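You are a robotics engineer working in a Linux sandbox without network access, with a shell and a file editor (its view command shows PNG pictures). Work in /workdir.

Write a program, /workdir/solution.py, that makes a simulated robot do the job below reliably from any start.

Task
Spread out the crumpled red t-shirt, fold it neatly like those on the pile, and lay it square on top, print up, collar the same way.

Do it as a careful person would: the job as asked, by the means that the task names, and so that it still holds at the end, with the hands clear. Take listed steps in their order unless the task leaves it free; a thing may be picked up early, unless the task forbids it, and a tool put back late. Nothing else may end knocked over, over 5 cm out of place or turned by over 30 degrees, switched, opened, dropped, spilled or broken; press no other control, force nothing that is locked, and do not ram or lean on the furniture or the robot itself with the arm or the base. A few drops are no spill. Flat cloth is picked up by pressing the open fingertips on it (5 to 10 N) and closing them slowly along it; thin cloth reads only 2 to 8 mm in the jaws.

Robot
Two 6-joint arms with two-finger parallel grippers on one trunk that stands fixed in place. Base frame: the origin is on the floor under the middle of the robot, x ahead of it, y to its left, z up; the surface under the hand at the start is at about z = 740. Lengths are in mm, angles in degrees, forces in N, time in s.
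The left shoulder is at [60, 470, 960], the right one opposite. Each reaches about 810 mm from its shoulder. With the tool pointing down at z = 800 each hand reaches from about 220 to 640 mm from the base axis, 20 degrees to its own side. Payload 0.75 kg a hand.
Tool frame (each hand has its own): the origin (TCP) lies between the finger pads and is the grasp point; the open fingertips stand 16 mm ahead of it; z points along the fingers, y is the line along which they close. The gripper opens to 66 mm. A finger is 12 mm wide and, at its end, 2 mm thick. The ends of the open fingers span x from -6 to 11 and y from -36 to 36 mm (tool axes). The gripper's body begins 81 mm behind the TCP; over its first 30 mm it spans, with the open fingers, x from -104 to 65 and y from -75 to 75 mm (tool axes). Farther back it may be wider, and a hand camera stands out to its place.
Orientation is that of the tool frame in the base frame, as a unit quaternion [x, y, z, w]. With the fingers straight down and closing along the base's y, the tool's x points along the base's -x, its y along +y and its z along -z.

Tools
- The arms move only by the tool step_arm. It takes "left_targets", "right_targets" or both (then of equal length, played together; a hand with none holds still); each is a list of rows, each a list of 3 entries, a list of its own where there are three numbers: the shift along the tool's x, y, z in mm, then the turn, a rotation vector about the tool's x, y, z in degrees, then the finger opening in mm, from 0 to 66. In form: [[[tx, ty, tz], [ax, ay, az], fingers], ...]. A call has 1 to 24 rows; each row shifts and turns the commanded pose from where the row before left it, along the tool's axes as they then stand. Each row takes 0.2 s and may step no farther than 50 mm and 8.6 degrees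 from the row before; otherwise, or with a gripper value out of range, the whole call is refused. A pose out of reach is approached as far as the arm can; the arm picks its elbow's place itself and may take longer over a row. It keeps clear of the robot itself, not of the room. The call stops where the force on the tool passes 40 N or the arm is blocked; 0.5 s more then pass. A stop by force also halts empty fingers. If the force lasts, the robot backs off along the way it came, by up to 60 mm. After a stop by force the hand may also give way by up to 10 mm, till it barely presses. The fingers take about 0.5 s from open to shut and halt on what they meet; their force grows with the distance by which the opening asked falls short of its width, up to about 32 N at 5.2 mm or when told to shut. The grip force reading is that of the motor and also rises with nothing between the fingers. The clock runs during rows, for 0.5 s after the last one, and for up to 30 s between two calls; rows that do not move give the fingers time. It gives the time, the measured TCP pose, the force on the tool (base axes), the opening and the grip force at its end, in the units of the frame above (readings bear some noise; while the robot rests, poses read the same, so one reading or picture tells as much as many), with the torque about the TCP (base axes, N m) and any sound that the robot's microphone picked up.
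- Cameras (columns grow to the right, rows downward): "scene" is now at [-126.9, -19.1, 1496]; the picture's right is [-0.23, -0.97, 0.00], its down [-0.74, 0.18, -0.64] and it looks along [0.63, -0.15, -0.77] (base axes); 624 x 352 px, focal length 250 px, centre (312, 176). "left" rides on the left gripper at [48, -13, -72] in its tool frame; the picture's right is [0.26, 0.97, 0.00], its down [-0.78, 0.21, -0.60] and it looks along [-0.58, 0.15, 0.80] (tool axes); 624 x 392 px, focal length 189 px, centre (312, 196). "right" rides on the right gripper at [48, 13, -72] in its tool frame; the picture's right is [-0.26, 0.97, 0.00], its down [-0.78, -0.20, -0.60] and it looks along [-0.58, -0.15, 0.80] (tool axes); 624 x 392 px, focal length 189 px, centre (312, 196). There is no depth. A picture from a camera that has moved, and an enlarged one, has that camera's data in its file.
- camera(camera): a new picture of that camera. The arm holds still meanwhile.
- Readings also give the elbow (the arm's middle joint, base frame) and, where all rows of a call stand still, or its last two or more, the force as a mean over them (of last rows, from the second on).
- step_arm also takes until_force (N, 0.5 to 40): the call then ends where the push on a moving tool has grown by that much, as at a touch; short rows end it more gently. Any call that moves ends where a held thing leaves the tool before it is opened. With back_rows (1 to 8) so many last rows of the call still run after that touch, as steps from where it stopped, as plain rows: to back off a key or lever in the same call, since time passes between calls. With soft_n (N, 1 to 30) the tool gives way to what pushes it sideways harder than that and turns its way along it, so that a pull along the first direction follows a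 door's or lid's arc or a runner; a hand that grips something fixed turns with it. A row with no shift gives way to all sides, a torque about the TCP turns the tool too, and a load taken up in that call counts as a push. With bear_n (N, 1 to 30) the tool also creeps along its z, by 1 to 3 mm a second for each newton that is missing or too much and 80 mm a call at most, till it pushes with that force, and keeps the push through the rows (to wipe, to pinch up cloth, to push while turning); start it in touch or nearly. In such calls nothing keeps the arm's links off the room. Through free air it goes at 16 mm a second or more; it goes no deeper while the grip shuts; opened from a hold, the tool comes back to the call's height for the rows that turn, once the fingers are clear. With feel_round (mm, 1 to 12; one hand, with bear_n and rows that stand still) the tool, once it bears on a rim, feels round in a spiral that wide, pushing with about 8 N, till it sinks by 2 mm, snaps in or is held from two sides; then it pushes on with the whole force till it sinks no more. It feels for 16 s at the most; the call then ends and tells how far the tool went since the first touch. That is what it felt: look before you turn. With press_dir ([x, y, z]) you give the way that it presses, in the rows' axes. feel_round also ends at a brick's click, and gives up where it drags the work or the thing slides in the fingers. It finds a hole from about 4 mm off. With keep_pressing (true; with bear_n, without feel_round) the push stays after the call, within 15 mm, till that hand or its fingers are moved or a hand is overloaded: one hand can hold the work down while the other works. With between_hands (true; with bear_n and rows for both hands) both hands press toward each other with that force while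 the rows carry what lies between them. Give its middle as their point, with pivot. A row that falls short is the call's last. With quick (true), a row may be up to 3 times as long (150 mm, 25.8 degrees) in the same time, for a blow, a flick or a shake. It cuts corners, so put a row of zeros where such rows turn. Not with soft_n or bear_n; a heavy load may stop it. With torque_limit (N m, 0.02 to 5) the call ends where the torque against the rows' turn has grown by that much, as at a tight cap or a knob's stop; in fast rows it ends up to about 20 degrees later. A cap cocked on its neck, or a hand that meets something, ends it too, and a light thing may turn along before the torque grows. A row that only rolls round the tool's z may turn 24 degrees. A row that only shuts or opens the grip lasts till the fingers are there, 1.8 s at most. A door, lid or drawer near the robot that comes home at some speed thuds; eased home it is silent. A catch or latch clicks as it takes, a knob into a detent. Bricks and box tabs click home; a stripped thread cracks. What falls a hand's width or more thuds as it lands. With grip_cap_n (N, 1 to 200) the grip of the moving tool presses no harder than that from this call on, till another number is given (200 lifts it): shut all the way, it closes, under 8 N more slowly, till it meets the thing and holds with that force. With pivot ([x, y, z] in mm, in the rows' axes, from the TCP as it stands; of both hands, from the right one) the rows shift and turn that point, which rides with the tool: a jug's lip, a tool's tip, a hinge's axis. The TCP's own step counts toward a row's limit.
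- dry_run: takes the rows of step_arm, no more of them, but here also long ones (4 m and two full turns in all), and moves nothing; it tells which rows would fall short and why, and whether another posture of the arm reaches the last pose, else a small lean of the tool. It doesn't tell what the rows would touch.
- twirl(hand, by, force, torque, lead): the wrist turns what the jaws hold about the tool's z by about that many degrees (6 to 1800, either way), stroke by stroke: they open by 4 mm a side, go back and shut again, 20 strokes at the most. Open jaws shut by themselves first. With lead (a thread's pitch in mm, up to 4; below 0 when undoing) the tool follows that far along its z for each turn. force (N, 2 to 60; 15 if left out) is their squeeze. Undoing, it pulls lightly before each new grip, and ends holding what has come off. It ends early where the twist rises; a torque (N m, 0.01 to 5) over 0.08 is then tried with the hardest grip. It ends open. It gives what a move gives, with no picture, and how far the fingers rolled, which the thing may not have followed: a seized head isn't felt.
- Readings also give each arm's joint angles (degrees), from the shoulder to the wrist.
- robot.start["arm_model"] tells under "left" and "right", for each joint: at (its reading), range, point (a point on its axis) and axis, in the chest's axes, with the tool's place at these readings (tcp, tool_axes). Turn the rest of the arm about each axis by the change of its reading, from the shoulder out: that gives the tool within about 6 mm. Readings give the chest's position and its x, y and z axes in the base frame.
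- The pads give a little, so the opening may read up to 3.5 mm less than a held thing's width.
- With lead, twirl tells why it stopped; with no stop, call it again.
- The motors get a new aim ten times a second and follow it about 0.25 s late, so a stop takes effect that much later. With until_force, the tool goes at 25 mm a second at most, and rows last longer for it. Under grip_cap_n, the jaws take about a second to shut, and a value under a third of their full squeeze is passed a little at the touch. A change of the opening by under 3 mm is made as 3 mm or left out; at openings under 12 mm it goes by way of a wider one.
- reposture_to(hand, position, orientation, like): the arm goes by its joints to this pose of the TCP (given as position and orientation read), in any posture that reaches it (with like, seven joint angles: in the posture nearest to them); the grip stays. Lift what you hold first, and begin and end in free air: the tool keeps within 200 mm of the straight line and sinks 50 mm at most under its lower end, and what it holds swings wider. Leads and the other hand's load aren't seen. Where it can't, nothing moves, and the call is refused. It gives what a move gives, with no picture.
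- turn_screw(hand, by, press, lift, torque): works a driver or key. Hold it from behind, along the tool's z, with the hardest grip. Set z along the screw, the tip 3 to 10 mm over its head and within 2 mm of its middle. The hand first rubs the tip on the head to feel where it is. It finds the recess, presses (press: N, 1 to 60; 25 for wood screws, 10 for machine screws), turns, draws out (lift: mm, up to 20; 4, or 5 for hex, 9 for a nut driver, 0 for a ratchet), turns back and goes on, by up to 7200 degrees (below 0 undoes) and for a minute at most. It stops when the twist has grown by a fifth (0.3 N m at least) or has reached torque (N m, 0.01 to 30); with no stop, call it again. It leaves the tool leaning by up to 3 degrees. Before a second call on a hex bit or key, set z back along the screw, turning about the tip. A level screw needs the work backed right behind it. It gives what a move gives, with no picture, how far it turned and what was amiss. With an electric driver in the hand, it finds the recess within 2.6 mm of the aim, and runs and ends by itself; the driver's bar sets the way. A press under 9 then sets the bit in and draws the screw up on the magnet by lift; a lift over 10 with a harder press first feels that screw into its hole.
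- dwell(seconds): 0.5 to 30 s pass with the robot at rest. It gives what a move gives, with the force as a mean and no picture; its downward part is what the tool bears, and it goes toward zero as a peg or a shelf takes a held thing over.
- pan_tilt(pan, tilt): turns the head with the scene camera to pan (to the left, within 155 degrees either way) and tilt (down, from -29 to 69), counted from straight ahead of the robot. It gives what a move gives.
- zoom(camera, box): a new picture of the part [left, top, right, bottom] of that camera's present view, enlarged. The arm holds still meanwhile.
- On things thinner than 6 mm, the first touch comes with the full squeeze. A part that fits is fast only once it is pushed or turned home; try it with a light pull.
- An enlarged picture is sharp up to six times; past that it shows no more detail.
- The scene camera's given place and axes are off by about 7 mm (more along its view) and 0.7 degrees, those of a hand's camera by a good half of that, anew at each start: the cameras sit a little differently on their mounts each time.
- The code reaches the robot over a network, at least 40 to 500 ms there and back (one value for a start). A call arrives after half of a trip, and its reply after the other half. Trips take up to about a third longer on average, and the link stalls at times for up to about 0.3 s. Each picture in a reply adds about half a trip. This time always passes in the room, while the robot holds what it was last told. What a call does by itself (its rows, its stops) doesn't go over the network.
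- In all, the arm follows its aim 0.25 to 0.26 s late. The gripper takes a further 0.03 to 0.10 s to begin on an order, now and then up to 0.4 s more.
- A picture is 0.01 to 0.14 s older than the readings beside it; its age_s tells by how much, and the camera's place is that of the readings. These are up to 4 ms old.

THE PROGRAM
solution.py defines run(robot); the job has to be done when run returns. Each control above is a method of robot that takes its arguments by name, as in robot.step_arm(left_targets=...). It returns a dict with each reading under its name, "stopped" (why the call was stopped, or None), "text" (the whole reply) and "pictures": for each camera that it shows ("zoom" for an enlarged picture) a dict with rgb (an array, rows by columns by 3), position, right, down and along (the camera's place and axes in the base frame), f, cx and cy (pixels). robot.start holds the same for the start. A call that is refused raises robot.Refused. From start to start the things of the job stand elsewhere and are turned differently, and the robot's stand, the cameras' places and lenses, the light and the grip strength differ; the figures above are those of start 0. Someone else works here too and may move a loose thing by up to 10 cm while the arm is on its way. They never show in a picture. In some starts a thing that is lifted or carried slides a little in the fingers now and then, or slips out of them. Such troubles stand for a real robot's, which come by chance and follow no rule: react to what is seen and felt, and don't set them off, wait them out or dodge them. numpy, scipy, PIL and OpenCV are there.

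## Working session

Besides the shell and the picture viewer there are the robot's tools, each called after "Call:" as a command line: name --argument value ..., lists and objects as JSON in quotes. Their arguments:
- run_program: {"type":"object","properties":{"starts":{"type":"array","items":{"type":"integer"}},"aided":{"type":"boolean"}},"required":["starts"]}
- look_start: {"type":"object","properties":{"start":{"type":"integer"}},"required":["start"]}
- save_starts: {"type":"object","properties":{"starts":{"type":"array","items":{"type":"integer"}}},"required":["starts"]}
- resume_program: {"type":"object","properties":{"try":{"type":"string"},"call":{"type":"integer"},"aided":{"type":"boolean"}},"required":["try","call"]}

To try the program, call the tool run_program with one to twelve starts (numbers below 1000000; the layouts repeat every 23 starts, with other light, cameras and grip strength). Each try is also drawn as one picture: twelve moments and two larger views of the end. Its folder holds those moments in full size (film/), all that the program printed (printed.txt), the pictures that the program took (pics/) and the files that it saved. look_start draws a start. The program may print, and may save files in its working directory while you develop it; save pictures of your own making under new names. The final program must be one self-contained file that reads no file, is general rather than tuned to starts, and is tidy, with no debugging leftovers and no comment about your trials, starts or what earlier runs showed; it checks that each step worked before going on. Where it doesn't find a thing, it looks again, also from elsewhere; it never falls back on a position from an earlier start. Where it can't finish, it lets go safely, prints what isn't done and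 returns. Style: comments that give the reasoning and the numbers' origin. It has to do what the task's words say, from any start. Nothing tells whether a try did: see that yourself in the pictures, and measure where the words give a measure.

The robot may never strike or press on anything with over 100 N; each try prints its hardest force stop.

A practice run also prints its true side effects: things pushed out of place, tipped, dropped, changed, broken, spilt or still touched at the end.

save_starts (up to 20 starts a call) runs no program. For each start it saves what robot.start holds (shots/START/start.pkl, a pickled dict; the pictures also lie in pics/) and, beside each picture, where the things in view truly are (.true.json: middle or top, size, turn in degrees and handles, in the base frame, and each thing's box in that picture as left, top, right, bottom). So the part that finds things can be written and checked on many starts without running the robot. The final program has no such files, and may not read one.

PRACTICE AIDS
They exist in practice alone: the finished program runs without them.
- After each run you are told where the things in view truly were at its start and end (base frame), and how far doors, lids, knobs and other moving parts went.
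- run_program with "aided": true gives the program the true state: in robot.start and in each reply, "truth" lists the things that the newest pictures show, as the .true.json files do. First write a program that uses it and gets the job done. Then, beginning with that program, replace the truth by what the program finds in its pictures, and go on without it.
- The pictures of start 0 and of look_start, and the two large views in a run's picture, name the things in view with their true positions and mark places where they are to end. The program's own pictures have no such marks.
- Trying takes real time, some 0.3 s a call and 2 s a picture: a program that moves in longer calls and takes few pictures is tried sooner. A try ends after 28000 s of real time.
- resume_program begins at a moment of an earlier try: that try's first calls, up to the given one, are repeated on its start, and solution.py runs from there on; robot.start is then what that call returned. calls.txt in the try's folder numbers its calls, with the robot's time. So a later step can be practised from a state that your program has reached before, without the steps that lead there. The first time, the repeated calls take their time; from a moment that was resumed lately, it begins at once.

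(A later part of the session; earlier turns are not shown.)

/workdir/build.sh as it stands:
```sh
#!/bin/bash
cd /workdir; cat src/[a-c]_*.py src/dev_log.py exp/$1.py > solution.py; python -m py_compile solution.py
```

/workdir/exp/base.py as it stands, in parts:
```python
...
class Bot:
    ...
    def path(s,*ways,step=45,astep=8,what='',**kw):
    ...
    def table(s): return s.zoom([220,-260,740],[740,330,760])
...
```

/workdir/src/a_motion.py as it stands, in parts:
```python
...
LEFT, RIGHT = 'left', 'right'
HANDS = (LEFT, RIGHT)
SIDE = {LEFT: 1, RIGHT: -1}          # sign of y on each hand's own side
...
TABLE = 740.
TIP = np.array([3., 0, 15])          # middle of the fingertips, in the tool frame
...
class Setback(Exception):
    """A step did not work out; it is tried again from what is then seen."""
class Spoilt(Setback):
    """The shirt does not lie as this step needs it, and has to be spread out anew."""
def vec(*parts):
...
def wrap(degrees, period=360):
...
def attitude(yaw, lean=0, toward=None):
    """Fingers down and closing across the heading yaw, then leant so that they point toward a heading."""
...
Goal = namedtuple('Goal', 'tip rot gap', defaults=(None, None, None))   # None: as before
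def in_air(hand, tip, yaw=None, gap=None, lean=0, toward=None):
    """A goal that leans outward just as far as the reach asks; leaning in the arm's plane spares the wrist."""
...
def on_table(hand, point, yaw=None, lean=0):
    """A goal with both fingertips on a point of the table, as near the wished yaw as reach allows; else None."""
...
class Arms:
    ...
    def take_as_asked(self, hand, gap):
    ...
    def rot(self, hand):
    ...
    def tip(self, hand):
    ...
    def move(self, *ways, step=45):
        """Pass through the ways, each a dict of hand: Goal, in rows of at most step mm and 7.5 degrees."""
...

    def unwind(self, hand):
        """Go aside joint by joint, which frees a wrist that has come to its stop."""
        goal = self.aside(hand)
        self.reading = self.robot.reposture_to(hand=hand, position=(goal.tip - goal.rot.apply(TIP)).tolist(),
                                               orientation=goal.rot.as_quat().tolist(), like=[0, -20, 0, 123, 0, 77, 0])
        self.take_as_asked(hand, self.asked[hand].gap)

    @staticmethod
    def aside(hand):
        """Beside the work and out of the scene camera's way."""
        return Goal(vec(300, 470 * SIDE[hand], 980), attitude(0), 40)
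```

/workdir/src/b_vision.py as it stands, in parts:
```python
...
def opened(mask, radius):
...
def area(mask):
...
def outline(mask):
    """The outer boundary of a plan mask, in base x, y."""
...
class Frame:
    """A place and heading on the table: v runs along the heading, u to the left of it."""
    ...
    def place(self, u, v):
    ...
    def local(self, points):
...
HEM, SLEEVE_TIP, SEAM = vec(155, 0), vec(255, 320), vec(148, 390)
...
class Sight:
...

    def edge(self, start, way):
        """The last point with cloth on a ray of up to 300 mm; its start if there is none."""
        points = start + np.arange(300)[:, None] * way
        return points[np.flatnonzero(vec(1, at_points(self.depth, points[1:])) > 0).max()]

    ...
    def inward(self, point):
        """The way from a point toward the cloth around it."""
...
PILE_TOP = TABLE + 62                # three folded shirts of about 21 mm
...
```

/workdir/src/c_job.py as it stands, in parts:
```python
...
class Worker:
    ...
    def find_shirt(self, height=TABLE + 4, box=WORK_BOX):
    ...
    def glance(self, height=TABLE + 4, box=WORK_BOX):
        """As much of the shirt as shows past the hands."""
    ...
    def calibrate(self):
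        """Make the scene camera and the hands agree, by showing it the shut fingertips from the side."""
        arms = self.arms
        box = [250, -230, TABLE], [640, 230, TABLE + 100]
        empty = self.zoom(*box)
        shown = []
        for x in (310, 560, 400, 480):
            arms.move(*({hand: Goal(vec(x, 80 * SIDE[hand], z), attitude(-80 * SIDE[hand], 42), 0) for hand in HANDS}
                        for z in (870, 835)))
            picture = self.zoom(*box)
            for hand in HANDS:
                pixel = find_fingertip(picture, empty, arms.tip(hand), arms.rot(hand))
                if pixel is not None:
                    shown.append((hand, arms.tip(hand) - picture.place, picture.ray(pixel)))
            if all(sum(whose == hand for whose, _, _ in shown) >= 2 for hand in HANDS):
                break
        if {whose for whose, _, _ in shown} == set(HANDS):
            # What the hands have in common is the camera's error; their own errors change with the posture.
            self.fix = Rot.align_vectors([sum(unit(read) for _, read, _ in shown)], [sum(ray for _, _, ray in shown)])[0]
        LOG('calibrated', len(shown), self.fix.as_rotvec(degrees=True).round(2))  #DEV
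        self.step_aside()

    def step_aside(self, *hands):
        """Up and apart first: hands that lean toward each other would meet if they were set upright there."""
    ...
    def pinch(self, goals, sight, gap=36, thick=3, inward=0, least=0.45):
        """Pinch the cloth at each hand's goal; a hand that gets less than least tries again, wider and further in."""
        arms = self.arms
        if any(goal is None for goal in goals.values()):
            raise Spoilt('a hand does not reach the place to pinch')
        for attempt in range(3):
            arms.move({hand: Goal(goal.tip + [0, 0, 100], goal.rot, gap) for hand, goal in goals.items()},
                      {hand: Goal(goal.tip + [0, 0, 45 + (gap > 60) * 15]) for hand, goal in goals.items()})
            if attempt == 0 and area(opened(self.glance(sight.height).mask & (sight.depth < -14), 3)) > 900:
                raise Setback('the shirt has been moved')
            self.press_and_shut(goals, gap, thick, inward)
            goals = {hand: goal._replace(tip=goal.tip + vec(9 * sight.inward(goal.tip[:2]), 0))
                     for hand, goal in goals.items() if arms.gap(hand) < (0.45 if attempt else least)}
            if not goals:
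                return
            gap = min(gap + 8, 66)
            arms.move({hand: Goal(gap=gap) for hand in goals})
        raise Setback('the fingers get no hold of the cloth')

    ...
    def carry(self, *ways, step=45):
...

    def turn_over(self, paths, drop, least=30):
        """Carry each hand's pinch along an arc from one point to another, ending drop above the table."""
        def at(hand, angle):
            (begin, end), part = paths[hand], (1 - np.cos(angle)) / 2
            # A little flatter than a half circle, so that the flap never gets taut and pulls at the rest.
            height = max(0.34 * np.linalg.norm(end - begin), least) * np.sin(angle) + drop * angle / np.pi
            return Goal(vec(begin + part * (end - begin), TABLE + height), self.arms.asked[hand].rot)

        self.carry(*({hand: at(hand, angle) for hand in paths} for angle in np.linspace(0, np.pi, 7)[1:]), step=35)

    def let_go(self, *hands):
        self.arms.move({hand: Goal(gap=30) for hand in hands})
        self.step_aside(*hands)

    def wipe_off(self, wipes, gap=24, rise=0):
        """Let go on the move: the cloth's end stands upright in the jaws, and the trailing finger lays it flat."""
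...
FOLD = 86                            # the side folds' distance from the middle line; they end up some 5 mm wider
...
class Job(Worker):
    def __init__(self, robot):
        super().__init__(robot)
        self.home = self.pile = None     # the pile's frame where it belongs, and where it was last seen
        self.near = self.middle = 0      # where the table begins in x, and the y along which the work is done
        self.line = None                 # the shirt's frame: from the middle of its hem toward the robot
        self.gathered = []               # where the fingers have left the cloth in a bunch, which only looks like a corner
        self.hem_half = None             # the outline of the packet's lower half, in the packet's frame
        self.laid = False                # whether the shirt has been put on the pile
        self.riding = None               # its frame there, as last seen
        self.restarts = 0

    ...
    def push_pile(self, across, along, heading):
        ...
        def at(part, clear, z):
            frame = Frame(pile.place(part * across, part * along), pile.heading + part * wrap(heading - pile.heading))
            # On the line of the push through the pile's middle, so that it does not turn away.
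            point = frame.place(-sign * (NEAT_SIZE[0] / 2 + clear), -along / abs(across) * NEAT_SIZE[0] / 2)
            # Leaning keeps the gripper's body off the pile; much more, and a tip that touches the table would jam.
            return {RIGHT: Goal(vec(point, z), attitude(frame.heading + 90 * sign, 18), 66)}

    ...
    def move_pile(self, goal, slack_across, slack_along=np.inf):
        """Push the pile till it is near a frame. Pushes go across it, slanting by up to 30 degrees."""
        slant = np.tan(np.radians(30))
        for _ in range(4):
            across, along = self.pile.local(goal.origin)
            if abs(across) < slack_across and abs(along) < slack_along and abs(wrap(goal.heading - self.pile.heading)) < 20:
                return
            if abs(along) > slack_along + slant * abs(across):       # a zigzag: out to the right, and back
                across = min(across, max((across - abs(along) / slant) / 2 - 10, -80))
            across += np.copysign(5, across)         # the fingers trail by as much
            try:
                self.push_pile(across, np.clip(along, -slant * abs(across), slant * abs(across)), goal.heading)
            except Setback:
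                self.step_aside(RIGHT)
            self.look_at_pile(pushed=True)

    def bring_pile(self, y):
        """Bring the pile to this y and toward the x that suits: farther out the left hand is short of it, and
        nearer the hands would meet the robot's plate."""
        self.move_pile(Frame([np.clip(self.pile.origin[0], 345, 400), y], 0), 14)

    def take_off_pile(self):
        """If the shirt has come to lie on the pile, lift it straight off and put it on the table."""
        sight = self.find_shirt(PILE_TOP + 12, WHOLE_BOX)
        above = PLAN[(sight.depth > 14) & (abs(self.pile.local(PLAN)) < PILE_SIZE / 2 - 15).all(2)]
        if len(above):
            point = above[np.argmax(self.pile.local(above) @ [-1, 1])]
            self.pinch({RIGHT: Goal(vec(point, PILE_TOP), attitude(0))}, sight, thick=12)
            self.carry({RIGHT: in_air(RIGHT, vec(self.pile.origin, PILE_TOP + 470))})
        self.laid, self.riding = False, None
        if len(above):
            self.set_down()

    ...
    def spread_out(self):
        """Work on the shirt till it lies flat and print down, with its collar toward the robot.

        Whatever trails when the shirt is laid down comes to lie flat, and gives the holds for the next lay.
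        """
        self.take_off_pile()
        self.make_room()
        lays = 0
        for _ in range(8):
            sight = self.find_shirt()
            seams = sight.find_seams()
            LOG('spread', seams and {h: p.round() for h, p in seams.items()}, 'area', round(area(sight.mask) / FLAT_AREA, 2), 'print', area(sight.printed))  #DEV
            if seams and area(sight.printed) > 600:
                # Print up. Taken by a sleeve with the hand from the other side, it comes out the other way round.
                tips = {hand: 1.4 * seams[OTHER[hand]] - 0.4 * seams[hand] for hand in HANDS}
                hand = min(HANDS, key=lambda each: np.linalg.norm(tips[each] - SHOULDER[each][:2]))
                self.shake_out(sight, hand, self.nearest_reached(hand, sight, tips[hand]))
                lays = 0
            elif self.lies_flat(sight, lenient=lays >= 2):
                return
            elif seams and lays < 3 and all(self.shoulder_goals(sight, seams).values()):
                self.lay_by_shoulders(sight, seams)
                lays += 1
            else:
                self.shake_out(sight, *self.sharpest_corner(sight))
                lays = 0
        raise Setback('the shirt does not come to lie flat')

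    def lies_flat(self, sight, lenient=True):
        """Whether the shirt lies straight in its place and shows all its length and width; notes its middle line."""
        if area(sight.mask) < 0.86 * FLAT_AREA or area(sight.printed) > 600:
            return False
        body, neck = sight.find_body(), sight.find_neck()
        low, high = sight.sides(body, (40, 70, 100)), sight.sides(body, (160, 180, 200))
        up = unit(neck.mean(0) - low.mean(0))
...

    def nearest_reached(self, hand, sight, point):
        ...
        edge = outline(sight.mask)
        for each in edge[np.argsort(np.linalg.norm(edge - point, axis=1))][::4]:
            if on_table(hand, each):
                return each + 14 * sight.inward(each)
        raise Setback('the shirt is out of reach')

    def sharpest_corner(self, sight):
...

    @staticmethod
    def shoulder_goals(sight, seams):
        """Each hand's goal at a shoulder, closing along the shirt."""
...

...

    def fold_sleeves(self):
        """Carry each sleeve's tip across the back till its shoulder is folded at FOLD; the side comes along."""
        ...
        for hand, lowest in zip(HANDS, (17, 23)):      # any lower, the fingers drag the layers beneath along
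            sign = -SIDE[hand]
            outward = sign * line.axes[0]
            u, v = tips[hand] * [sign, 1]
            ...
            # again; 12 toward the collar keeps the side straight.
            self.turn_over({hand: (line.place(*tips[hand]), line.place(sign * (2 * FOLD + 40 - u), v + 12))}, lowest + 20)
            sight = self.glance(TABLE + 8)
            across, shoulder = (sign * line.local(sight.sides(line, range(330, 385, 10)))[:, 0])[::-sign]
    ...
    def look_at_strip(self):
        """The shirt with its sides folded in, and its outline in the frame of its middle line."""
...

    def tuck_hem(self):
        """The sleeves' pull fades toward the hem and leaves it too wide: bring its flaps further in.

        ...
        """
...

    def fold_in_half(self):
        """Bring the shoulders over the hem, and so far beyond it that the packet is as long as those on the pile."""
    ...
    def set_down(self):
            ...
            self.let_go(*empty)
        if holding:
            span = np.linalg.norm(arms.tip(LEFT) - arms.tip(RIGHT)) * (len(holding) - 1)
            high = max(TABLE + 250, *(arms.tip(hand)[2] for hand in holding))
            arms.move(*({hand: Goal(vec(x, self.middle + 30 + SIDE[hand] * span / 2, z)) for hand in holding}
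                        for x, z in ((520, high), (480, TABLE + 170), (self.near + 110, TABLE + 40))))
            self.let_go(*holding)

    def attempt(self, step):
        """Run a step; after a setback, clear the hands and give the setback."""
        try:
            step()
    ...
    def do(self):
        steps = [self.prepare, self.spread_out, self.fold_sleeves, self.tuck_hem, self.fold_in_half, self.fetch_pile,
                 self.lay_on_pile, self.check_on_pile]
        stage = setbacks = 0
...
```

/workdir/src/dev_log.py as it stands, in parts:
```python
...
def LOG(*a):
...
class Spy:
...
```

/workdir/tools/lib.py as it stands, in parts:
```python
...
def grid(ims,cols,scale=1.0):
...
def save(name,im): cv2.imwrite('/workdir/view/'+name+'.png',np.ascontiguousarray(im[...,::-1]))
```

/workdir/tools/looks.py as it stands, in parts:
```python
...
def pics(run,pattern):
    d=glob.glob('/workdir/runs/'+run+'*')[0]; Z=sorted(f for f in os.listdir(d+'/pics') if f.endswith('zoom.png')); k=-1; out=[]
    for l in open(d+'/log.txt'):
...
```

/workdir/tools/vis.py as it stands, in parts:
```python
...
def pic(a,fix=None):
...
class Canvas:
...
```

```bash
cd /workdir; cat > tools/all.py <<'E'
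# usage: all.py cols RUN... plan views of every zoom picture
import sys; sys.path.insert(0,'/workdir/tools'); from looks import *
ims=[]
for run in sys.argv[2:]:
    for n,l in pics(run,'^line after|^strip|^packet|^seen'):
        ims.append(Canvas(pic(run+':'+n),z=746,x0=240,x1=730,y0=-220,y1=320,k=1.25,label=run+' '+n).im)
save('a',grid(ims,int(sys.argv[1])))
E
ls runs/053_start37/pics; grep -v "truth\|green" runs/053_start37/log.txt | cut -c1-200; cat tools/vis.py | head -50
```

```text
057_zoom.json
057_zoom.png
059_zoom.json
059_zoom.png
061_zoom.json
061_zoom.png
076_zoom.json
076_zoom.png
077_zoom.json
077_zoom.png
079_zoom.json
079_zoom.png
085_zoom.json
085_zoom.png
092_zoom.json
092_zoom.png
097_zoom.json
097_zoom.png
variant run='052_start37'
1 t= real=512 zoom zoom<search
line [686.  66.] -175.6 shown [430. 312. 316. 223.] amiss [12.6  4.4  1.3 -4.4]
corner left -155.99999999999997 [[-142.0, 32.0], [-64.0, 32.0]]
corner right 156.0 [[142.0, 36.0], [64.0, 84.0]]
2 t=74.5 real=6 step_arm pinch<corners | l [649, 209, 794] F[5, -2, 3] gap 33.9/0 w[-4, 64, 31] | r [662, -88, 785] F[-13, -9, 3] gap 33.6/0 w[-14, 26, 24]
3 t= real=1 zoom zoom<glance
4 t=76.0 real=7 step_arm press<press_and_shut | l [644, 209, 744] F[-6, 3, -1] gap 33.9/0 w[-5, 58, 32] | r [664, -81, 748] F[-1, 0, 2] gap 33.6/0 w[-18, 21, 28]
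    !! stopped in row 3 (right hand): the force on the tool passed its limit at 40 N (the readings are from after the stop); the commanded pose is now the measured one ['stopped in row 3 (right hand):
5 t=76.8 real=13 step_arm press<press_and_shut | l [646, 209, 745] F[-14, 5, 3] gap 33.9/0 w[-5, 57, 32] | r [664, -80, 748] F[-12, -9, 6] gap 33.6/0 w[-18, 21, 28]
6 t=77.5 real=7 step_arm press<press_and_shut | l [648, 207, 744] F[-13, 5, 10] gap 34.2/1 w[-5, 57, 32] | r [667, -79, 747] F[-18, -12, 14] gap 33.6/0 w[-19, 20, 30]
7 t=78.7 real=17 step_arm press<press_and_shut | l [654, 203, 745] F[12, -6, 12] gap 2.4/33 w[-6, 51, 33] | r [667, -78, 747] F[6, 4, 4] gap 2.1/33 w[-20, 20, 31]
8 t=80.7 real=22 step_arm carry<turn_over | l [655, 127, 773] F[4, -2, 3] gap 2.4/33 w[-9, 48, 42]
9 t=82.2 real=15 step_arm wipe_off<corners | l [654, 100, 794] F[-12, 9, 0] gap 24.3/0 w[-10, 48, 44]
10 t=85.5 real=32 step_arm step_aside<wipe_off | l [301, 466, 982] F[7, 0, 2] gap 40.2/0 w[1, 77, 0]
11 t=87.3 real=14 step_arm carry<turn_over | r [609, -6, 761] F[-11, -12, 5] gap 2.1/34 w[-30, 27, 47]
12 t=88.9 real=17 step_arm wipe_off<corners | r [604, 21, 775] F[-4, -6, -2] gap 24.0/0 w[-32, 29, 49]
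13 t=92.6 real=3 step_arm step_aside<wipe_off | r [301, -466, 980] F[8, 0, 2] gap 39.9/0 w[1, 77, 0]
eared
14 t= real=1 zoom zoom<search
line after
15 t= real=1 zoom zoom<search
16 t=95.5 real=3 step_arm pinch<fold_sleeves | l [391, 270, 798] F[2, -1, 4] gap 40.2/0 w[0, 45, 36] | r [418, -156, 797] F[2, 2, 3] gap 39.9/0 w[0, 56, 37]
17 t= real=1 zoom zoom<glance
18 t=96.8 real=8 step_arm press<press_and_shut | l [387, 272, 744] F[2, -2, 6] gap 40.2/0 w[0, 35, 36] | r [416, -157, 743] F[3, 2, 7] gap 39.9/0 w[0, 49, 37]
19 t=97.5 real=12 step_arm press<press_and_shut | l [388, 271, 743] F[0, 0, 11] gap 39.9/0 w[0, 35, 36] | r [416, -156, 742] F[3, 2, 11] gap 40.2/0 w[0, 49, 37]
20 t=99.2 real=27 step_arm press<press_and_shut | l [388, 270, 743] F[-5, 2, 10] gap 3.0/33 w[-1, 35, 36] | r [416, -156, 742] F[0, -1, 10] gap 4.5/14 w[0, 48, 37]
21 t=102.2 real=45 step_arm carry<turn_over | l [379, 26, 784] F[-8, 12, 1] gap 2.7/33 w[-1, 69, 59]
22 t= real=3 zoom zoom<glance
fold at -169.00000000000009 92.4999999999999 92.99999999999993 shift [21.  1.] more 21.399999999999824
23 t=103.2 real=13 step_arm carry<fold_sleeves | l [382, 3, 765] F[-9, 16, 2] gap 2.7/33 w[-1, 71, 60]
24 t=104.9 real=22 step_arm wipe_off<fold_sleeves | l [383, -37, 789] F[3, -4, -2] gap 23.7/0 w[-1, 79, 62]
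25 t=108.2 real=52 step_arm step_aside<wipe_off | l [302, 468, 981] F[8, -1, 2] gap 39.9/0 w[1, 77, -1]
26 t=111.0 real=32 step_arm carry<turn_over | r [376, 46, 791] F[1, 1, 2] gap 3.6/33 w[0, 78, 54]
27 t= real=2 zoom zoom<glance
fold at -85.11160362275835 88.5000000000001 85.00000000000007 shift [-0. -6.] more 0.42320724551688016
28 t=112.0 real=14 step_arm carry<fold_sleeves | r [380, 50, 770] F[4, 8, 1] gap 3.6/33 w[-1, 73, 54]
29 t=113.8 real=25 step_arm wipe_off<fold_sleeves | r [375, 83, 785] F[-3, -6, -4] gap 23.7/0 w[-1, 70, 56]
30 t=117.3 real=8 step_arm step_aside<wipe_off | r [300, -467, 979] F[7, 0, 2] gap 39.6/0 w[1, 77, 0]
31 t= real=2 zoom zoom<search
   widths [(20, -92, 72), (75, -92, 93), (130, -96, 101), (185, -93, 90), (240, -89, 83), (295, -87, 85), (350, -87, 88), (405, -82, 81)]
strip [686.  65.] -175.6 length 428.0 top 92.0 all 102.0
import sys; sys.path.insert(0,'/workdir/tools'); sys.path.insert(0,'/workdir')
from lib import load,grid,save,glob,np,cv2
import time,types,os,pickle
S=types.ModuleType('S'); exec(''.join(open(f).read() for f in sorted(glob.glob('/workdir/src/[a-c]_*.py'))),S.__dict__)
def pic(a,fix=None):
    f=glob.glob('/workdir/runs/'+a.replace(':','*/pics/')+'*.png')[0]; d=load(f); st=os.path.dirname(f)+'/../state.pkl'
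    if fix is None and os.path.exists(st): fix=S.Rot.from_rotvec(pickle.load(open(st,'rb'))['fix'])
    return S.Picture(d) if fix is None else S.Picture(d,fix)
class Canvas:
    def __init__(s,p,z=744,x0=200,x1=740,y0=-280,y1=400,k=1.25,label=''):
        s.x1,s.y1,s.k=x1,y1,k
        X,Y=np.meshgrid(np.arange(x1,x0,-k),np.arange(y1,y0,-k),indexing='ij'); s.im=p.sample(np.dstack([X,Y,X*0+z]))
        for x in range(-1000,1000,50):
            for y in range(-1000,1000,50): s.dot([x,y],(0,255,255),2 if x%100==0 and y%100==0 else 1)
        for x in range(300,800,100): cv2.putText(s.im,str(x),(1,s.px([x,0])[1]+4),0,.4,(255,255,255),1)
        for y in range(-500,600,100): cv2.putText(s.im,str(y),(s.px([0,y])[0]-12,s.im.shape[0]-3),0,.4,(255,255,255),1)
        cv2.putText(s.im,label,(30,14),0,.5,(255,255,0),1)
    def px(s,p): return (int(round((s.y1-p[1])/s.k)),int(round((s.x1-p[0])/s.k)))
    def dot(s,p,c=(255,255,255),r=1): cv2.circle(s.im,s.px(p),r,c,-1)
    def poly(s,P,c=(255,255,255)): cv2.polylines(s.im,[np.array([s.px(p) for p in P])],True,c,1)
def yoke(p,label='',**k):
    t=time.time(); g=S.Sight(p); t1=time.time(); f=g.find_yoke(); m=g.matches(f)
    print(label,'%.2f %.2f s'%(t1-t,time.time()-t1),f.origin.round(),round(f.heading),'yoke %.2f neck %.2f all %.2f'%(m[S.YOKE].mean(),m[S.NECK].mean(),m.mean()),'print',S.area(g.printed),'area',S.area(g.mask))
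    c=Canvas(p,label=label,**k); c.poly(S.outline(g.mask),(0,0,255))
    for e,ok in zip(f.place(*S.EDGE.T),m): c.dot(e,(0,255,0) if ok else (255,255,255))
    return c.im
if __name__=='__main__':
    save('a',grid([yoke(pic(a),a) for a in sys.argv[2:]],int(sys.argv[1])))
```

```bash
cd /workdir; python tools/all.py 2 053_start37; top -bn1 | head -12
```

```text
top - 18:20:28 up 16:17,  0 users,  load average: 0.00, 0.00, 0.00
Tasks: 80 total, 1 running, 79 sleep, 0 d-sleep, 0 stopped, 0 zombie
%Cpu(s):  0.0 us,  2.4 sy,  0.0 ni, 97.6 id,  0.0 wa,  0.0 hi,  0.0 si,  0.0 st 
MiB Mem :   3984.7 total,   3663.3 free,    319.0 used,    227.4 buff/cache     
MiB Swap:      0.0 total,      0.0 free,      0.0 used.   3665.7 avail Mem 

  PID USER      PR  NI    VIRT    RES    SHR S  %CPU  %MEM     TIME+ COMMAND
  439 root      20   0   49988  33092   5648 S   5.0   0.8   4:07.41 python3.13
    1 root      10 -10   67404  14680  10128 S   0.0   0.4   2:13.42 process_a+
    2 root      20   0       0      0      0 S   0.0   0.0   0:00.00 kthreadd
    3 root      20   0       0      0      0 S   0.0   0.0   0:00.00 pool_work+
    4 root       0 -20       0      0      0 I   0.0   0.0   0:00.00 kworker/R+
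```

View /workdir/view/a.png

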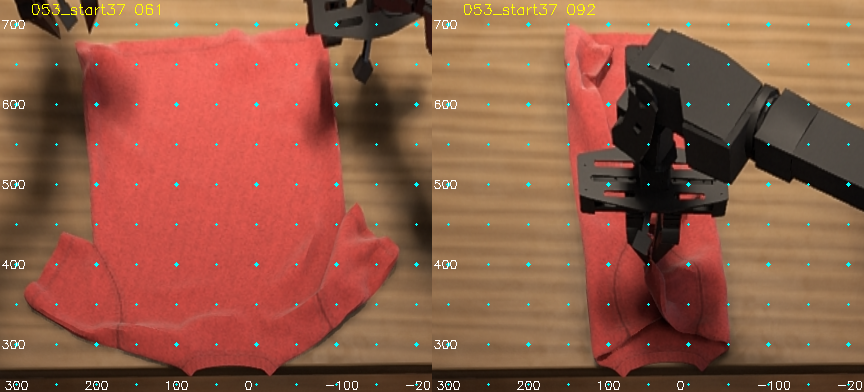

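```bash
cd /workdir; sed -i "s/k=-1; out=\[\]/k=-1+len(Z)-len(re.findall(r'real=\\\\d+ zoom',open(d+'\/log.txt').read())); out=[]/" tools/looks.py; sed -n 6p tools/looks.py; sed -i 's/k=1.25/k=0.9/' tools/all.py; python tools/all.py 2 053_start37
```

```text
    d=glob.glob('/workdir/runs/'+run+'*')[0]; Z=sorted(f for f in os.listdir(d+'/pics') if f.endswith('zoom.png')); k=-1+len(Z)-len(re.findall(r'real=\d+ zoom',open(d+'/log.txt').read())); out=[]
```

View /workdir/view/a.png

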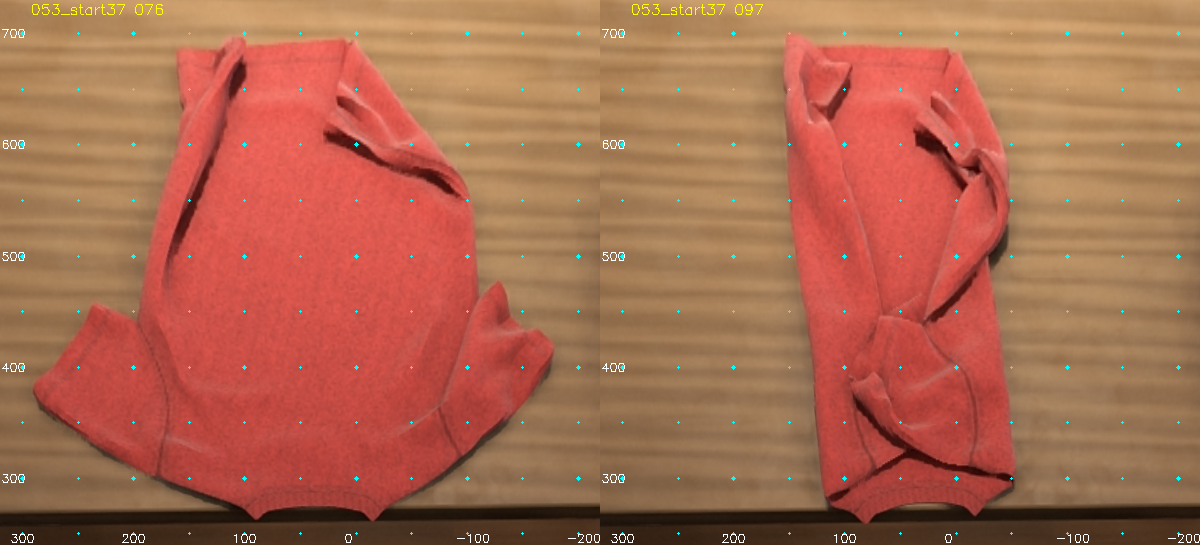

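```bash
cd /workdir; grep -A1 "^14 t\|^31 t\|^1 t" runs/053_start37/log.txt | cut -c1-200; python tools/see.py 2 0.45 053_start37:076 053_start37:097 box=480,720,-120,240 2>&1 | tail -3; cat tools/see.py; grep -h "near" runs/04[4-8]*/log.txt runs/05*/log.txt | grep "^pile" | awk '{print $NF}' | tr '\n' ' '
```

```text
1 t= real=512 zoom zoom<search
     truth [[679, 220, 750], [703, -88, 742], [406, -176, 757], [356, 283, 745]] neck [280, 36, 742] open 0.93 top 768.0 centre [470.0, 48.0, 744.0] corners [[703, -92, 752], [679, 220, 750], [356, 28
--
14 t= real=1 zoom zoom<search
     truth [[685, 102, 763], [627, 14, 755], [406, -176, 757], [375, 284, 746]] neck [282, 38, 742] open 0.83 top 769.0 centre [475.0, 46.0, 745.0] corners [[689, 156, 748], [385, 290, 746], [267, -15
--
31 t= real=2 zoom zoom<search
     truth [[667, 87, 756], [623, 21, 759], [373, 75, 770], [384, -16, 758]] neck [285, 34, 742] open 0.5 top 776.0 centre [471.0, 46.0, 748.0] corners [[685, -10, 750], [695, 144, 756], [284, 115, 75
# usage: see.py cols k RUN:PIC ... [box=x0,x1,y0,y1] [z=..]
import sys; sys.path.insert(0,'/workdir/tools'); from vis import *
A=[a for a in sys.argv[3:] if '=' not in a]; O=dict(a.split('=') for a in sys.argv[3:] if '=' in a)
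x0,x1,y0,y1=eval(O.get('box','200,740,-280,330'))
save('a',grid([Canvas(pic(a),z=float(O.get('z',746)),label=a,k=float(sys.argv[2]),x0=x0,x1=x1,y0=y0,y1=y1).im for a in A],int(sys.argv[1])))
222.0 278.0 224.0 276.0 276.0 226.0 236.0 226.0 280.0 214.0 226.0 280.0 222.0 222.0 226.0 280.0 222.0 222.0 276.0 228.0 
```

View /workdir/view/a.png

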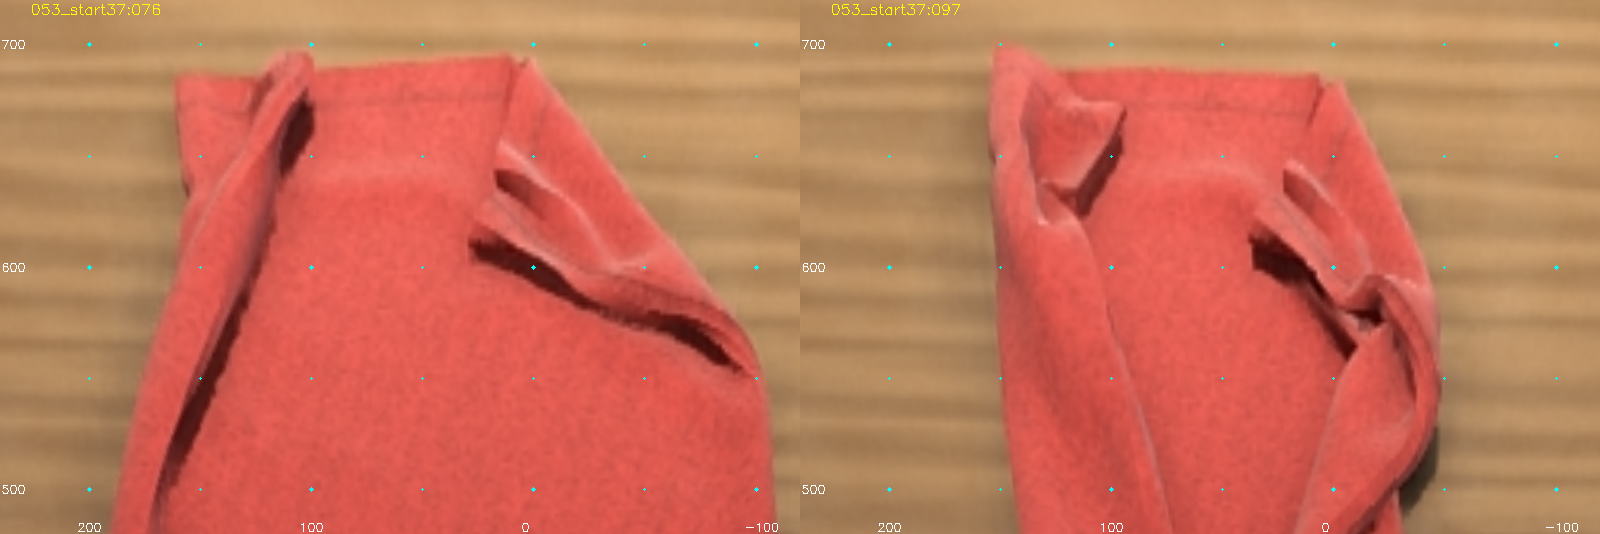

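```bash
cd /workdir; grep -v "truth\|green" runs/052_start37/log.txt | sed -n '/^FINAL/,/^175/p' | cut -c1-250; cat tools/kin.py
```

```text
FINAL the shirt on the pile is not folded neatly
158 t= real=1 zoom zoom<search
159 t=247.3 real=2 step_arm pinch<take_off_pile | r [528, -401, 855] F[3, 0, 4] gap 36.0/0 w[1, 65, 7]
160 t= real=1 zoom zoom<glance
161 t=248.3 real=4 step_arm press_and_shut<pinch | r [527, -402, 812] F[3, 1, 4] gap 36.0/0 w[1, 58, 7]
162 t=249.1 real=6 step_arm press_and_shut<pinch | r [528, -401, 808] F[1, 1, 7] gap 36.0/0 w[1, 58, 7]
163 t=250.8 real=17 step_arm press_and_shut<pinch | r [529, -400, 807] F[4, 0, 10] gap 4.2/26 w[1, 57, 7]
164 t=253.5 real=24 step_arm carry<take_off_pile | r [442, -344, 1273] F[-8, -4, -12] gap 4.2/25 w[1, 98, 0]
165 t=254.5 real=5 step_arm let_go<set_down | l [305, 470, 974] F[1, 0, 1] gap 30.0/0 w[1, 77, -1]
166 t=256.0 real=8 step_arm step_aside<let_go | l [307, 472, 973] F[5, 1, 2] gap 40.2/0 w[1, 77, -1]
167 t=258.2 real=15 step_arm set_down<take_off_pile | r [477, 4, 1280] F[-2, -5, -3] gap 3.9/25 w[-23, 68, 38]
    !! None ['right hand out of reach, approached as far as the arm can: row 8 (row 8: the arm is stretched; short by 13.0 mm and 1.0 degrees)']
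SETBACK take_off_pile a move ended early: out of reach
168 t=259.1 real=16 step_arm let_go<set_down | l [306, 471, 973] F[5, 1, 2] gap 30.0/0 w[1, 77, -1]
169 t=260.7 real=18 step_arm step_aside<let_go | l [306, 473, 973] F[7, 1, 1] gap 40.2/0 w[1, 77, -2]
170 t=264.9 real=35 step_arm set_down<attempt | r [513, 82, 1151] F[2, 4, 2] gap 3.9/24 w[-32, 62, 50]
    !! stopped in row 16 (right hand): the arm was blocked; the commanded pose is now the measured one ['stopped in row 16 (right hand): the arm was blocked; the commanded pose is now the measured one']
171 t=265.9 real=27 step_arm let_go<set_down | l [305, 471, 973] F[0, -1, -1] gap 30.0/0 w[1, 77, -2]
172 t=267.4 real=34 step_arm step_aside<let_go | l [308, 474, 971] F[7, 1, 0] gap 40.2/0 w[1, 77, -2]
173 t=268.2 real=6 step_arm set_down<attempt | r [514, 83, 1146] F[-3, -3, -4] gap 3.9/24 w[-32, 61, 51]
    !! None ['right hand out of reach, approached as far as the arm can: row 1 (row 1: joint 3 at its end (1 is at the shoulder); short by 14.0 mm and 2.0 degrees)']
174 t=269.0 real=4 reposture_to unwind<attempt
175 t= real=2 zoom zoom<search
import sys; sys.argv=['x','0']; sys.path.insert(0,'/workdir/tools')
exec(open('/workdir/tools/fake.py').read().replace("solution.run(Fake(int(sys.argv[1])))",""))
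S=solution; from lib import load; import glob
def P(a): return load(glob.glob('/workdir/runs/'+a.replace(':','*/pics/')+'*.png')[0])
class F(Fake):
    def zoom(s,**k):
        who=[]; fr=sys._getframe(1)
        while fr: who.append(fr.f_code.co_name); fr=fr.f_back
        return {'pictures':{'zoom':s.pile if 'look_at_pile' in who or who[3]=='lay_on_pile' or who[2]=='lay_on_pile' else s.pic}}
    def step_arm(s,**k):
        r=Fake.step_arm(s,**k)
        for h in S.HANDS: r[h+'_contact_force']=[0,0,10 if r[h+'_position'][2]<775 else 0]; r[h+'_grip_force']=30*(r[h+'_finger_gap']<3)
        return r
f=F(0); f.pic=P('038_start4:046'); f.pile=P('031:112'); j=S.Job(S.Spy(f)); j.near=236; j.middle=10; j.restarts=2; j.turn_head(); j.step_aside(); j.home=j.look_at_pile()
g=j.find_shirt(); m=g.find_seams(); print(m,j.lies_flat(g,False))
j.shake_out(g,"left",np.array([400.,100]),False); j.lay_by_shoulders(g,m); f.pic=P('031:059'); j.fold_sleeves(); f.pic=P('038_start4:095'); j.tuck_hem(); f.pic=P('031:090'); j.look_at_packet=lambda o=j.look_at_packet:(setattr(f,"pic",P("031:113")),o())[1]; j.fold_in_half(); j.lay_on_pile()
f.pic=f.pile=P('031:135'); j.finish()
print(open('log.txt').read())
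```

```bash
cd /workdir; python - <<'E'
p='src/c_job.py'; s=open(p).read()
def rep(a,b):
    global s
    assert s.count(a)==1,(s.count(a),a)
    s=s.replace(a,b)
def between(a,b,new):
    global s
    i=s.index(a); j=s.index(b,i); s=s[:i]+new+s[j:]
rep("if attempt == 0 and area(opened(self.glance(sight.height).mask & (sight.depth < -14), 3)) > 900:","if attempt == 0 and self.glance(sight.height).lies_beside(sight):")
rep("    def turn_over(self, paths, drop, least=30):\n        \"\"\"Carry each hand's pinch along an arc from one point to another, ending drop above the table.\"\"\"",
    "    def turn_over(self, hand, begin, end, rise, drop):\n        \"\"\"Carry a pinch from one point to another along an arc that rises by so much and ends drop above the table.\"\"\"")
between("        def at(hand, angle):","    def let_go(","""        angles = np.linspace(0, np.pi, 7)[1:]
        self.carry(*({hand: Goal(vec(begin + part * (end - begin), TABLE + height), self.arms.asked[hand].rot)}
                     for part, height in zip((1 - np.cos(angles)) / 2, rise * np.sin(angles) + drop * angles / np.pi)), step=35)

""")
rep("""        self.line = None                 # the shirt's frame: from the middle of its hem toward the robot
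""","""        self.flat = None                 # the sight of the shirt when it lay spread out
        self.line = None                 # its frame: from the middle of its hem toward the robot
""")
rep("""            elif self.lies_flat(sight, lenient=lays >= 2):
                return""","""            elif self.lies_flat(sight, lenient=lays >= 2):
                self.flat = sight
                return""")
rep("def lies_flat(self, sight, lenient=True):","def lies_flat(self, sight, lenient):")
between("        for each in edge[np.argsort(np.linalg.norm(edge - point, axis=1))][::4]:","        raise Setback('the shirt is out of reach')","""        for each in edge[np.argsort(np.linalg.norm(edge - point, axis=1))][::4]:
            inside = each + 14 * sight.inward(each)
            if on_table(hand, inside):
                return inside
""")
between("    def fold_sleeves(self):","            sign = -SIDE[hand]\n            outward","""    def look_at_spread(self):
        sight = self.find_shirt()
        if sight.lies_beside(self.flat):
            raise Spoilt('the spread shirt has been moved')
        return sight

    def turn_corners(self):
        \"\"\"Turn the hem's corners over. If they lay flat, folding the sleeves would drag them into pleats.\"\"\"
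        line = self.line
        for _ in range(3):
            sight, paths = self.look_at_spread(), {}
            for hand in HANDS:
                sign = -SIDE[hand]       # the line heads for the robot, so the left hand's side is that of negative u
                width = sign * line.local(sight.edge(line.place(0, 42), sign * line.axes[0]))[0]
                if width > 132:
                    # The end is the pinch's mirror image, less the 35 mm that the jaws gather. It lies a little
                    # toward the collar, which leaves the side seam the slack that the sleeve will take up.
                    paths[hand] = [self.reached_along(hand, line, sign * u, v) for u, v in ((width - 14, 32), (2 * FOLD + 35 - 141, 42))]
            LOG('corners', {h: line.local(np.array(p)).round().tolist() for h, p in paths.items()})  #DEV
            if not paths:
                return
            self.pinch({hand: on_table(hand, path[0], line.heading + 180) for hand, path in paths.items()}, sight, 34)
            for hand, path in paths.items():     # in turns, as the hands' rails would meet over the middle
                self.turn_over(hand, *path, 42, 14)
                self.wipe_off({hand: 28 * SIDE[hand] * line.axes[0]})
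        raise Spoilt('the corners of the hem do not stay turned over')

    @staticmethod
    def reached_along(hand, line, u, v):
        \"\"\"The place at u and v of the middle line's frame, moved toward the robot as far as the hand's reach asks.\"\"\"
        places = line.place(u, v + np.arange(0, 80, 4))
        return next((place for place in places if on_table(hand, place)), places[-1])

    def fold_sleeves(self):
        \"\"\"Carry each sleeve's tip across the back till its shoulder is folded at FOLD; the side comes along.\"\"\"
        sight, line = self.look_at_spread(), self.line
        edge = line.local(outline(sight.mask))
        tips = {hand: edge[np.argmax(edge @ [-SIDE[hand], 0.15])] + [20 * SIDE[hand], -3] for hand in HANDS}
        tips = {hand: tip for hand, tip in tips.items() if abs(tip[0]) > 140}       # after a setback, one may be done
        if tips:
            self.pinch({hand: on_table(hand, line.place(*tip), line.heading + 180) for hand, tip in tips.items()}, sight, 40)
        for hand in tips:
            lowest = 17 if hand == LEFT else 23      # any lower, the fingers drag the layers beneath along
""")
rep("""            self.turn_over({hand: (line.place(*tips[hand]), line.place(sign * (2 * FOLD + 40 - u), v + 12))}, lowest + 20)
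""","""            begin, end = line.place(*tips[hand]), line.place(sign * (2 * FOLD + 40 - u), v + 12)
            # Flatter than a half circle, so that the flap never gets taut and pulls at the rest.
            self.turn_over(hand, begin, end, 0.34 * np.linalg.norm(end - begin), lowest + 20)
""")
between("    def tuck_hem(self):","    def fold_in_half(self):","""    def tuck_sides(self):
        \"\"\"Where a side between hem and sleeve is still too wide, draw its flap further in.\"\"\"
        sight, edge = self.look_at_strip()
        for hand, allowed in ((LEFT, 101), (RIGHT, 101), (LEFT, 104), (RIGHT, 104)):
            line, sign, low = self.line, -SIDE[hand], edge[edge[:, 1] < 200]
            width, v = low[np.argmax(sign * low[:, 0])] * [sign, 1]
            LOG('side', hand, width, v)  #DEV
            if width > allowed:
                # The flap is taken by its middle and closing along it; its edge follows after 22 mm.
                begin = width - max(0.6 * (HEM[0] - width), 16)
                end = max(begin - (width - FOLD - 4) - 22, 22)
                path = [self.reached_along(hand, line, sign * u, max(v, 42)) for u in (begin, end)]
                self.pinch({hand: on_table(hand, path[0], line.heading + 90 * SIDE[hand])}, sight, 30)
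                self.turn_over(hand, *path, 30, 14)
                self.wipe_off({hand: vec(0, 0)})
                sight, edge = self.look_at_strip()

""")
rep("self.spread_out, self.fold_sleeves, self.tuck_hem, self.fold_in_half, self.fetch_pile,\n                 self.lay_on_pile,","self.spread_out, self.turn_corners, self.fold_sleeves, self.tuck_sides, self.fold_in_half,\n                 self.fetch_pile, self.lay_on_pile,")
# pile
rep("""            across, along = self.pile.local(goal.origin)
            if abs(across) < slack_across and abs(along) < slack_along and abs(wrap(goal.heading - self.pile.heading)) < 20:
                return
""","""            if (abs(goal.local(self.pile.origin)) < [slack_across, slack_along]).all() and abs(wrap(goal.heading - self.pile.heading)) < 20:
                return
            across, along = self.pile.local(goal.origin)
""")
between('        """Bring the pile to this y and toward the x',"    def take_off_pile",'''        """Bring the pile to this y, and toward x = 400 if it stands farther out, where the left hand barely reaches."""
        self.move_pile(Frame([min(self.pile.origin[0], 400), y], 0), 16)

''')
rep("""            # Leaning keeps the gripper's body off the pile;""","""            point[0] = max(point[0], 280)        # clear of the robot's plate
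            # Leaning keeps the gripper's body off the pile;""")
# set down
between("        if holding:\n            span =","    def attempt(","""        if holding:
            span = np.linalg.norm(arms.tip(LEFT) - arms.tip(RIGHT)) * (len(holding) - 1)
            high = max(TABLE + 250, *(arms.tip(hand)[2] for hand in holding))
            for x, z in ((400, high), (480, TABLE + 200), (self.near + 110, TABLE + 40)):
                tips = {hand: vec(x, self.middle + 30 + SIDE[hand] * span / 2, z) for hand in holding}
                # Two hands stay turned as they are, which keeps them clear of each other.
                arms.move({hand: Goal(tip) if span else in_air(hand, tip) for hand, tip in tips.items()})
            self.let_go(*holding)

""")
rep("""            for hand in HANDS:
                with suppress(self.robot.Refused):
                    self.arms.unwind(hand)
""","""            for hand in HANDS:
                self.arms.unwind(hand)
""")
open(p,'w').write(s)
p='src/b_vision.py'; s=open(p).read()
rep("    def edge(self, start, way):",'''    def lies_beside(self, before):
        """Whether cloth shows well outside the outline of an earlier sight."""
        return area(opened(self.mask & (before.depth < -14), 3)) > 900

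    def edge(self, start, way):''')
open(p,'w').write(s)
p='src/a_motion.py'; s=open(p).read()
between("    def unwind(self, hand):","    @staticmethod\n    def aside",'''    def unwind(self, hand):
        """Open the fingers and go aside joint by joint, which frees an arm that has come to a joint's stop."""
        with suppress(Setback, self.robot.Refused):
            self.move({hand: Goal(gap=40)})
        for goal in (in_air(hand, [400, 150 * SIDE[hand], 1050]), self.aside(hand)):
            with suppress(self.robot.Refused):
                self.reading = self.robot.reposture_to(hand=hand, position=(goal.tip - goal.rot.apply(TIP)).tolist(),
                                                       orientation=goal.rot.as_quat().tolist(), like=[0, -20, 0, 123, 0, 77, 0])
        self.take_as_asked(hand, 40)

''')
open(p,'w').write(s)
E
cat > exp/e54.py <<'E'
def run(robot):
    robot=Spy(robot); j=Job(robot); a=j.arms; j.near=276; j.middle=38
    def J(): LOG('   joints',np.round(a.reading['right_joint angles']).tolist(),np.round(a.reading['left_joint angles']).tolist())
    j.step_aside()
    for x,y in ((455,-210),(320,-331)):
        a.move({RIGHT:Goal(vec(x+70,y-70,900),attitude(0),0)})
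        a.move({RIGHT:in_air(RIGHT,vec(x,y,PILE_TOP+470))}); J()
        try:
            for x,z in ((400,1272),(480,TABLE+200),(386,TABLE+100)): a.move({RIGHT:in_air(RIGHT,vec(x,68,z))}); J()
        except Setback as e: LOG(e)
        j.let_go(RIGHT)
    a.move({RIGHT:Goal(vec(528,-400,900),attitude(0),0)}); a.move({RIGHT:in_air(RIGHT,vec(450,-336,PILE_TOP+470))})
    for k in range(3):
        try: a.move(*({RIGHT:Goal(vec(x,68,z))} for x,z in ((520,a.tip(RIGHT)[2]),(480,TABLE+170),(386,TABLE+100))))
        except Setback as e: LOG(e)
        J()
    g=a.aside(RIGHT)
    LOG(robot.r.dry_run(right_targets=[[[0,0,0],[0,0,0],40]])['text'][:300])
    o=robot.r.reposture_to
    class R:
        Refused=robot.Refused
        step_arm=staticmethod(robot.step_arm)
        def reposture_to(s,**k):
            try: return robot.reposture_to(**k)
            except robot.Refused as e: LOG('refused',e); raise
    a.robot=R()
    for h in HANDS: a.unwind(h); J(); LOG(a.tip(h))
    j.step_aside(); J()
E
./build.sh e54
```

```text
(no output)
```

Call:
run_program --starts '[37]' --aided true

```text
start 37: the program ran to its end; ended at 51 s after 28 calls; force stops 0; side effects: none; picture: runs/054_start37/film.png
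truly, at the start (base frame, mm): small red t-shirt middle [451.0, 114.0, 753.0], its own corners (two of the hem, then the upper outer ends) [[477.0, 252.0, 757.0], [376.0, 98.0, 741.0], [623.0, 167.0, 744.0], [485.0, 79.0, 756.0]], the middle of its top edge [482.0, 90.0, 750.0], 34% lying open; folded green t-shirt middle [470.0, -331.0, 792.0], turned -90.0 degrees; folded cream t-shirt middle [478.0, -325.0, 771.0], turned -89.0 degrees; folded green t-shirt middle [470.0, -333.0, 750.0], turned -91.0 degrees
truly, at the end (base frame, mm): small red t-shirt middle [451.0, 114.0, 753.0], its own corners (two of the hem, then the upper outer ends) [[477.0, 252.0, 757.0], [376.0, 98.0, 741.0], [623.0, 167.0, 744.0], [485.0, 79.0, 756.0]], the middle of its top edge [482.0, 90.0, 750.0], 34% lying open; folded green t-shirt middle [470.0, -331.0, 792.0], turned -90.0 degrees; folded cream t-shirt middle [478.0, -325.0, 771.0], turned -89.0 degrees; folded green t-shirt middle [470.0, -333.0, 750.0], turned -91.0 degrees
```

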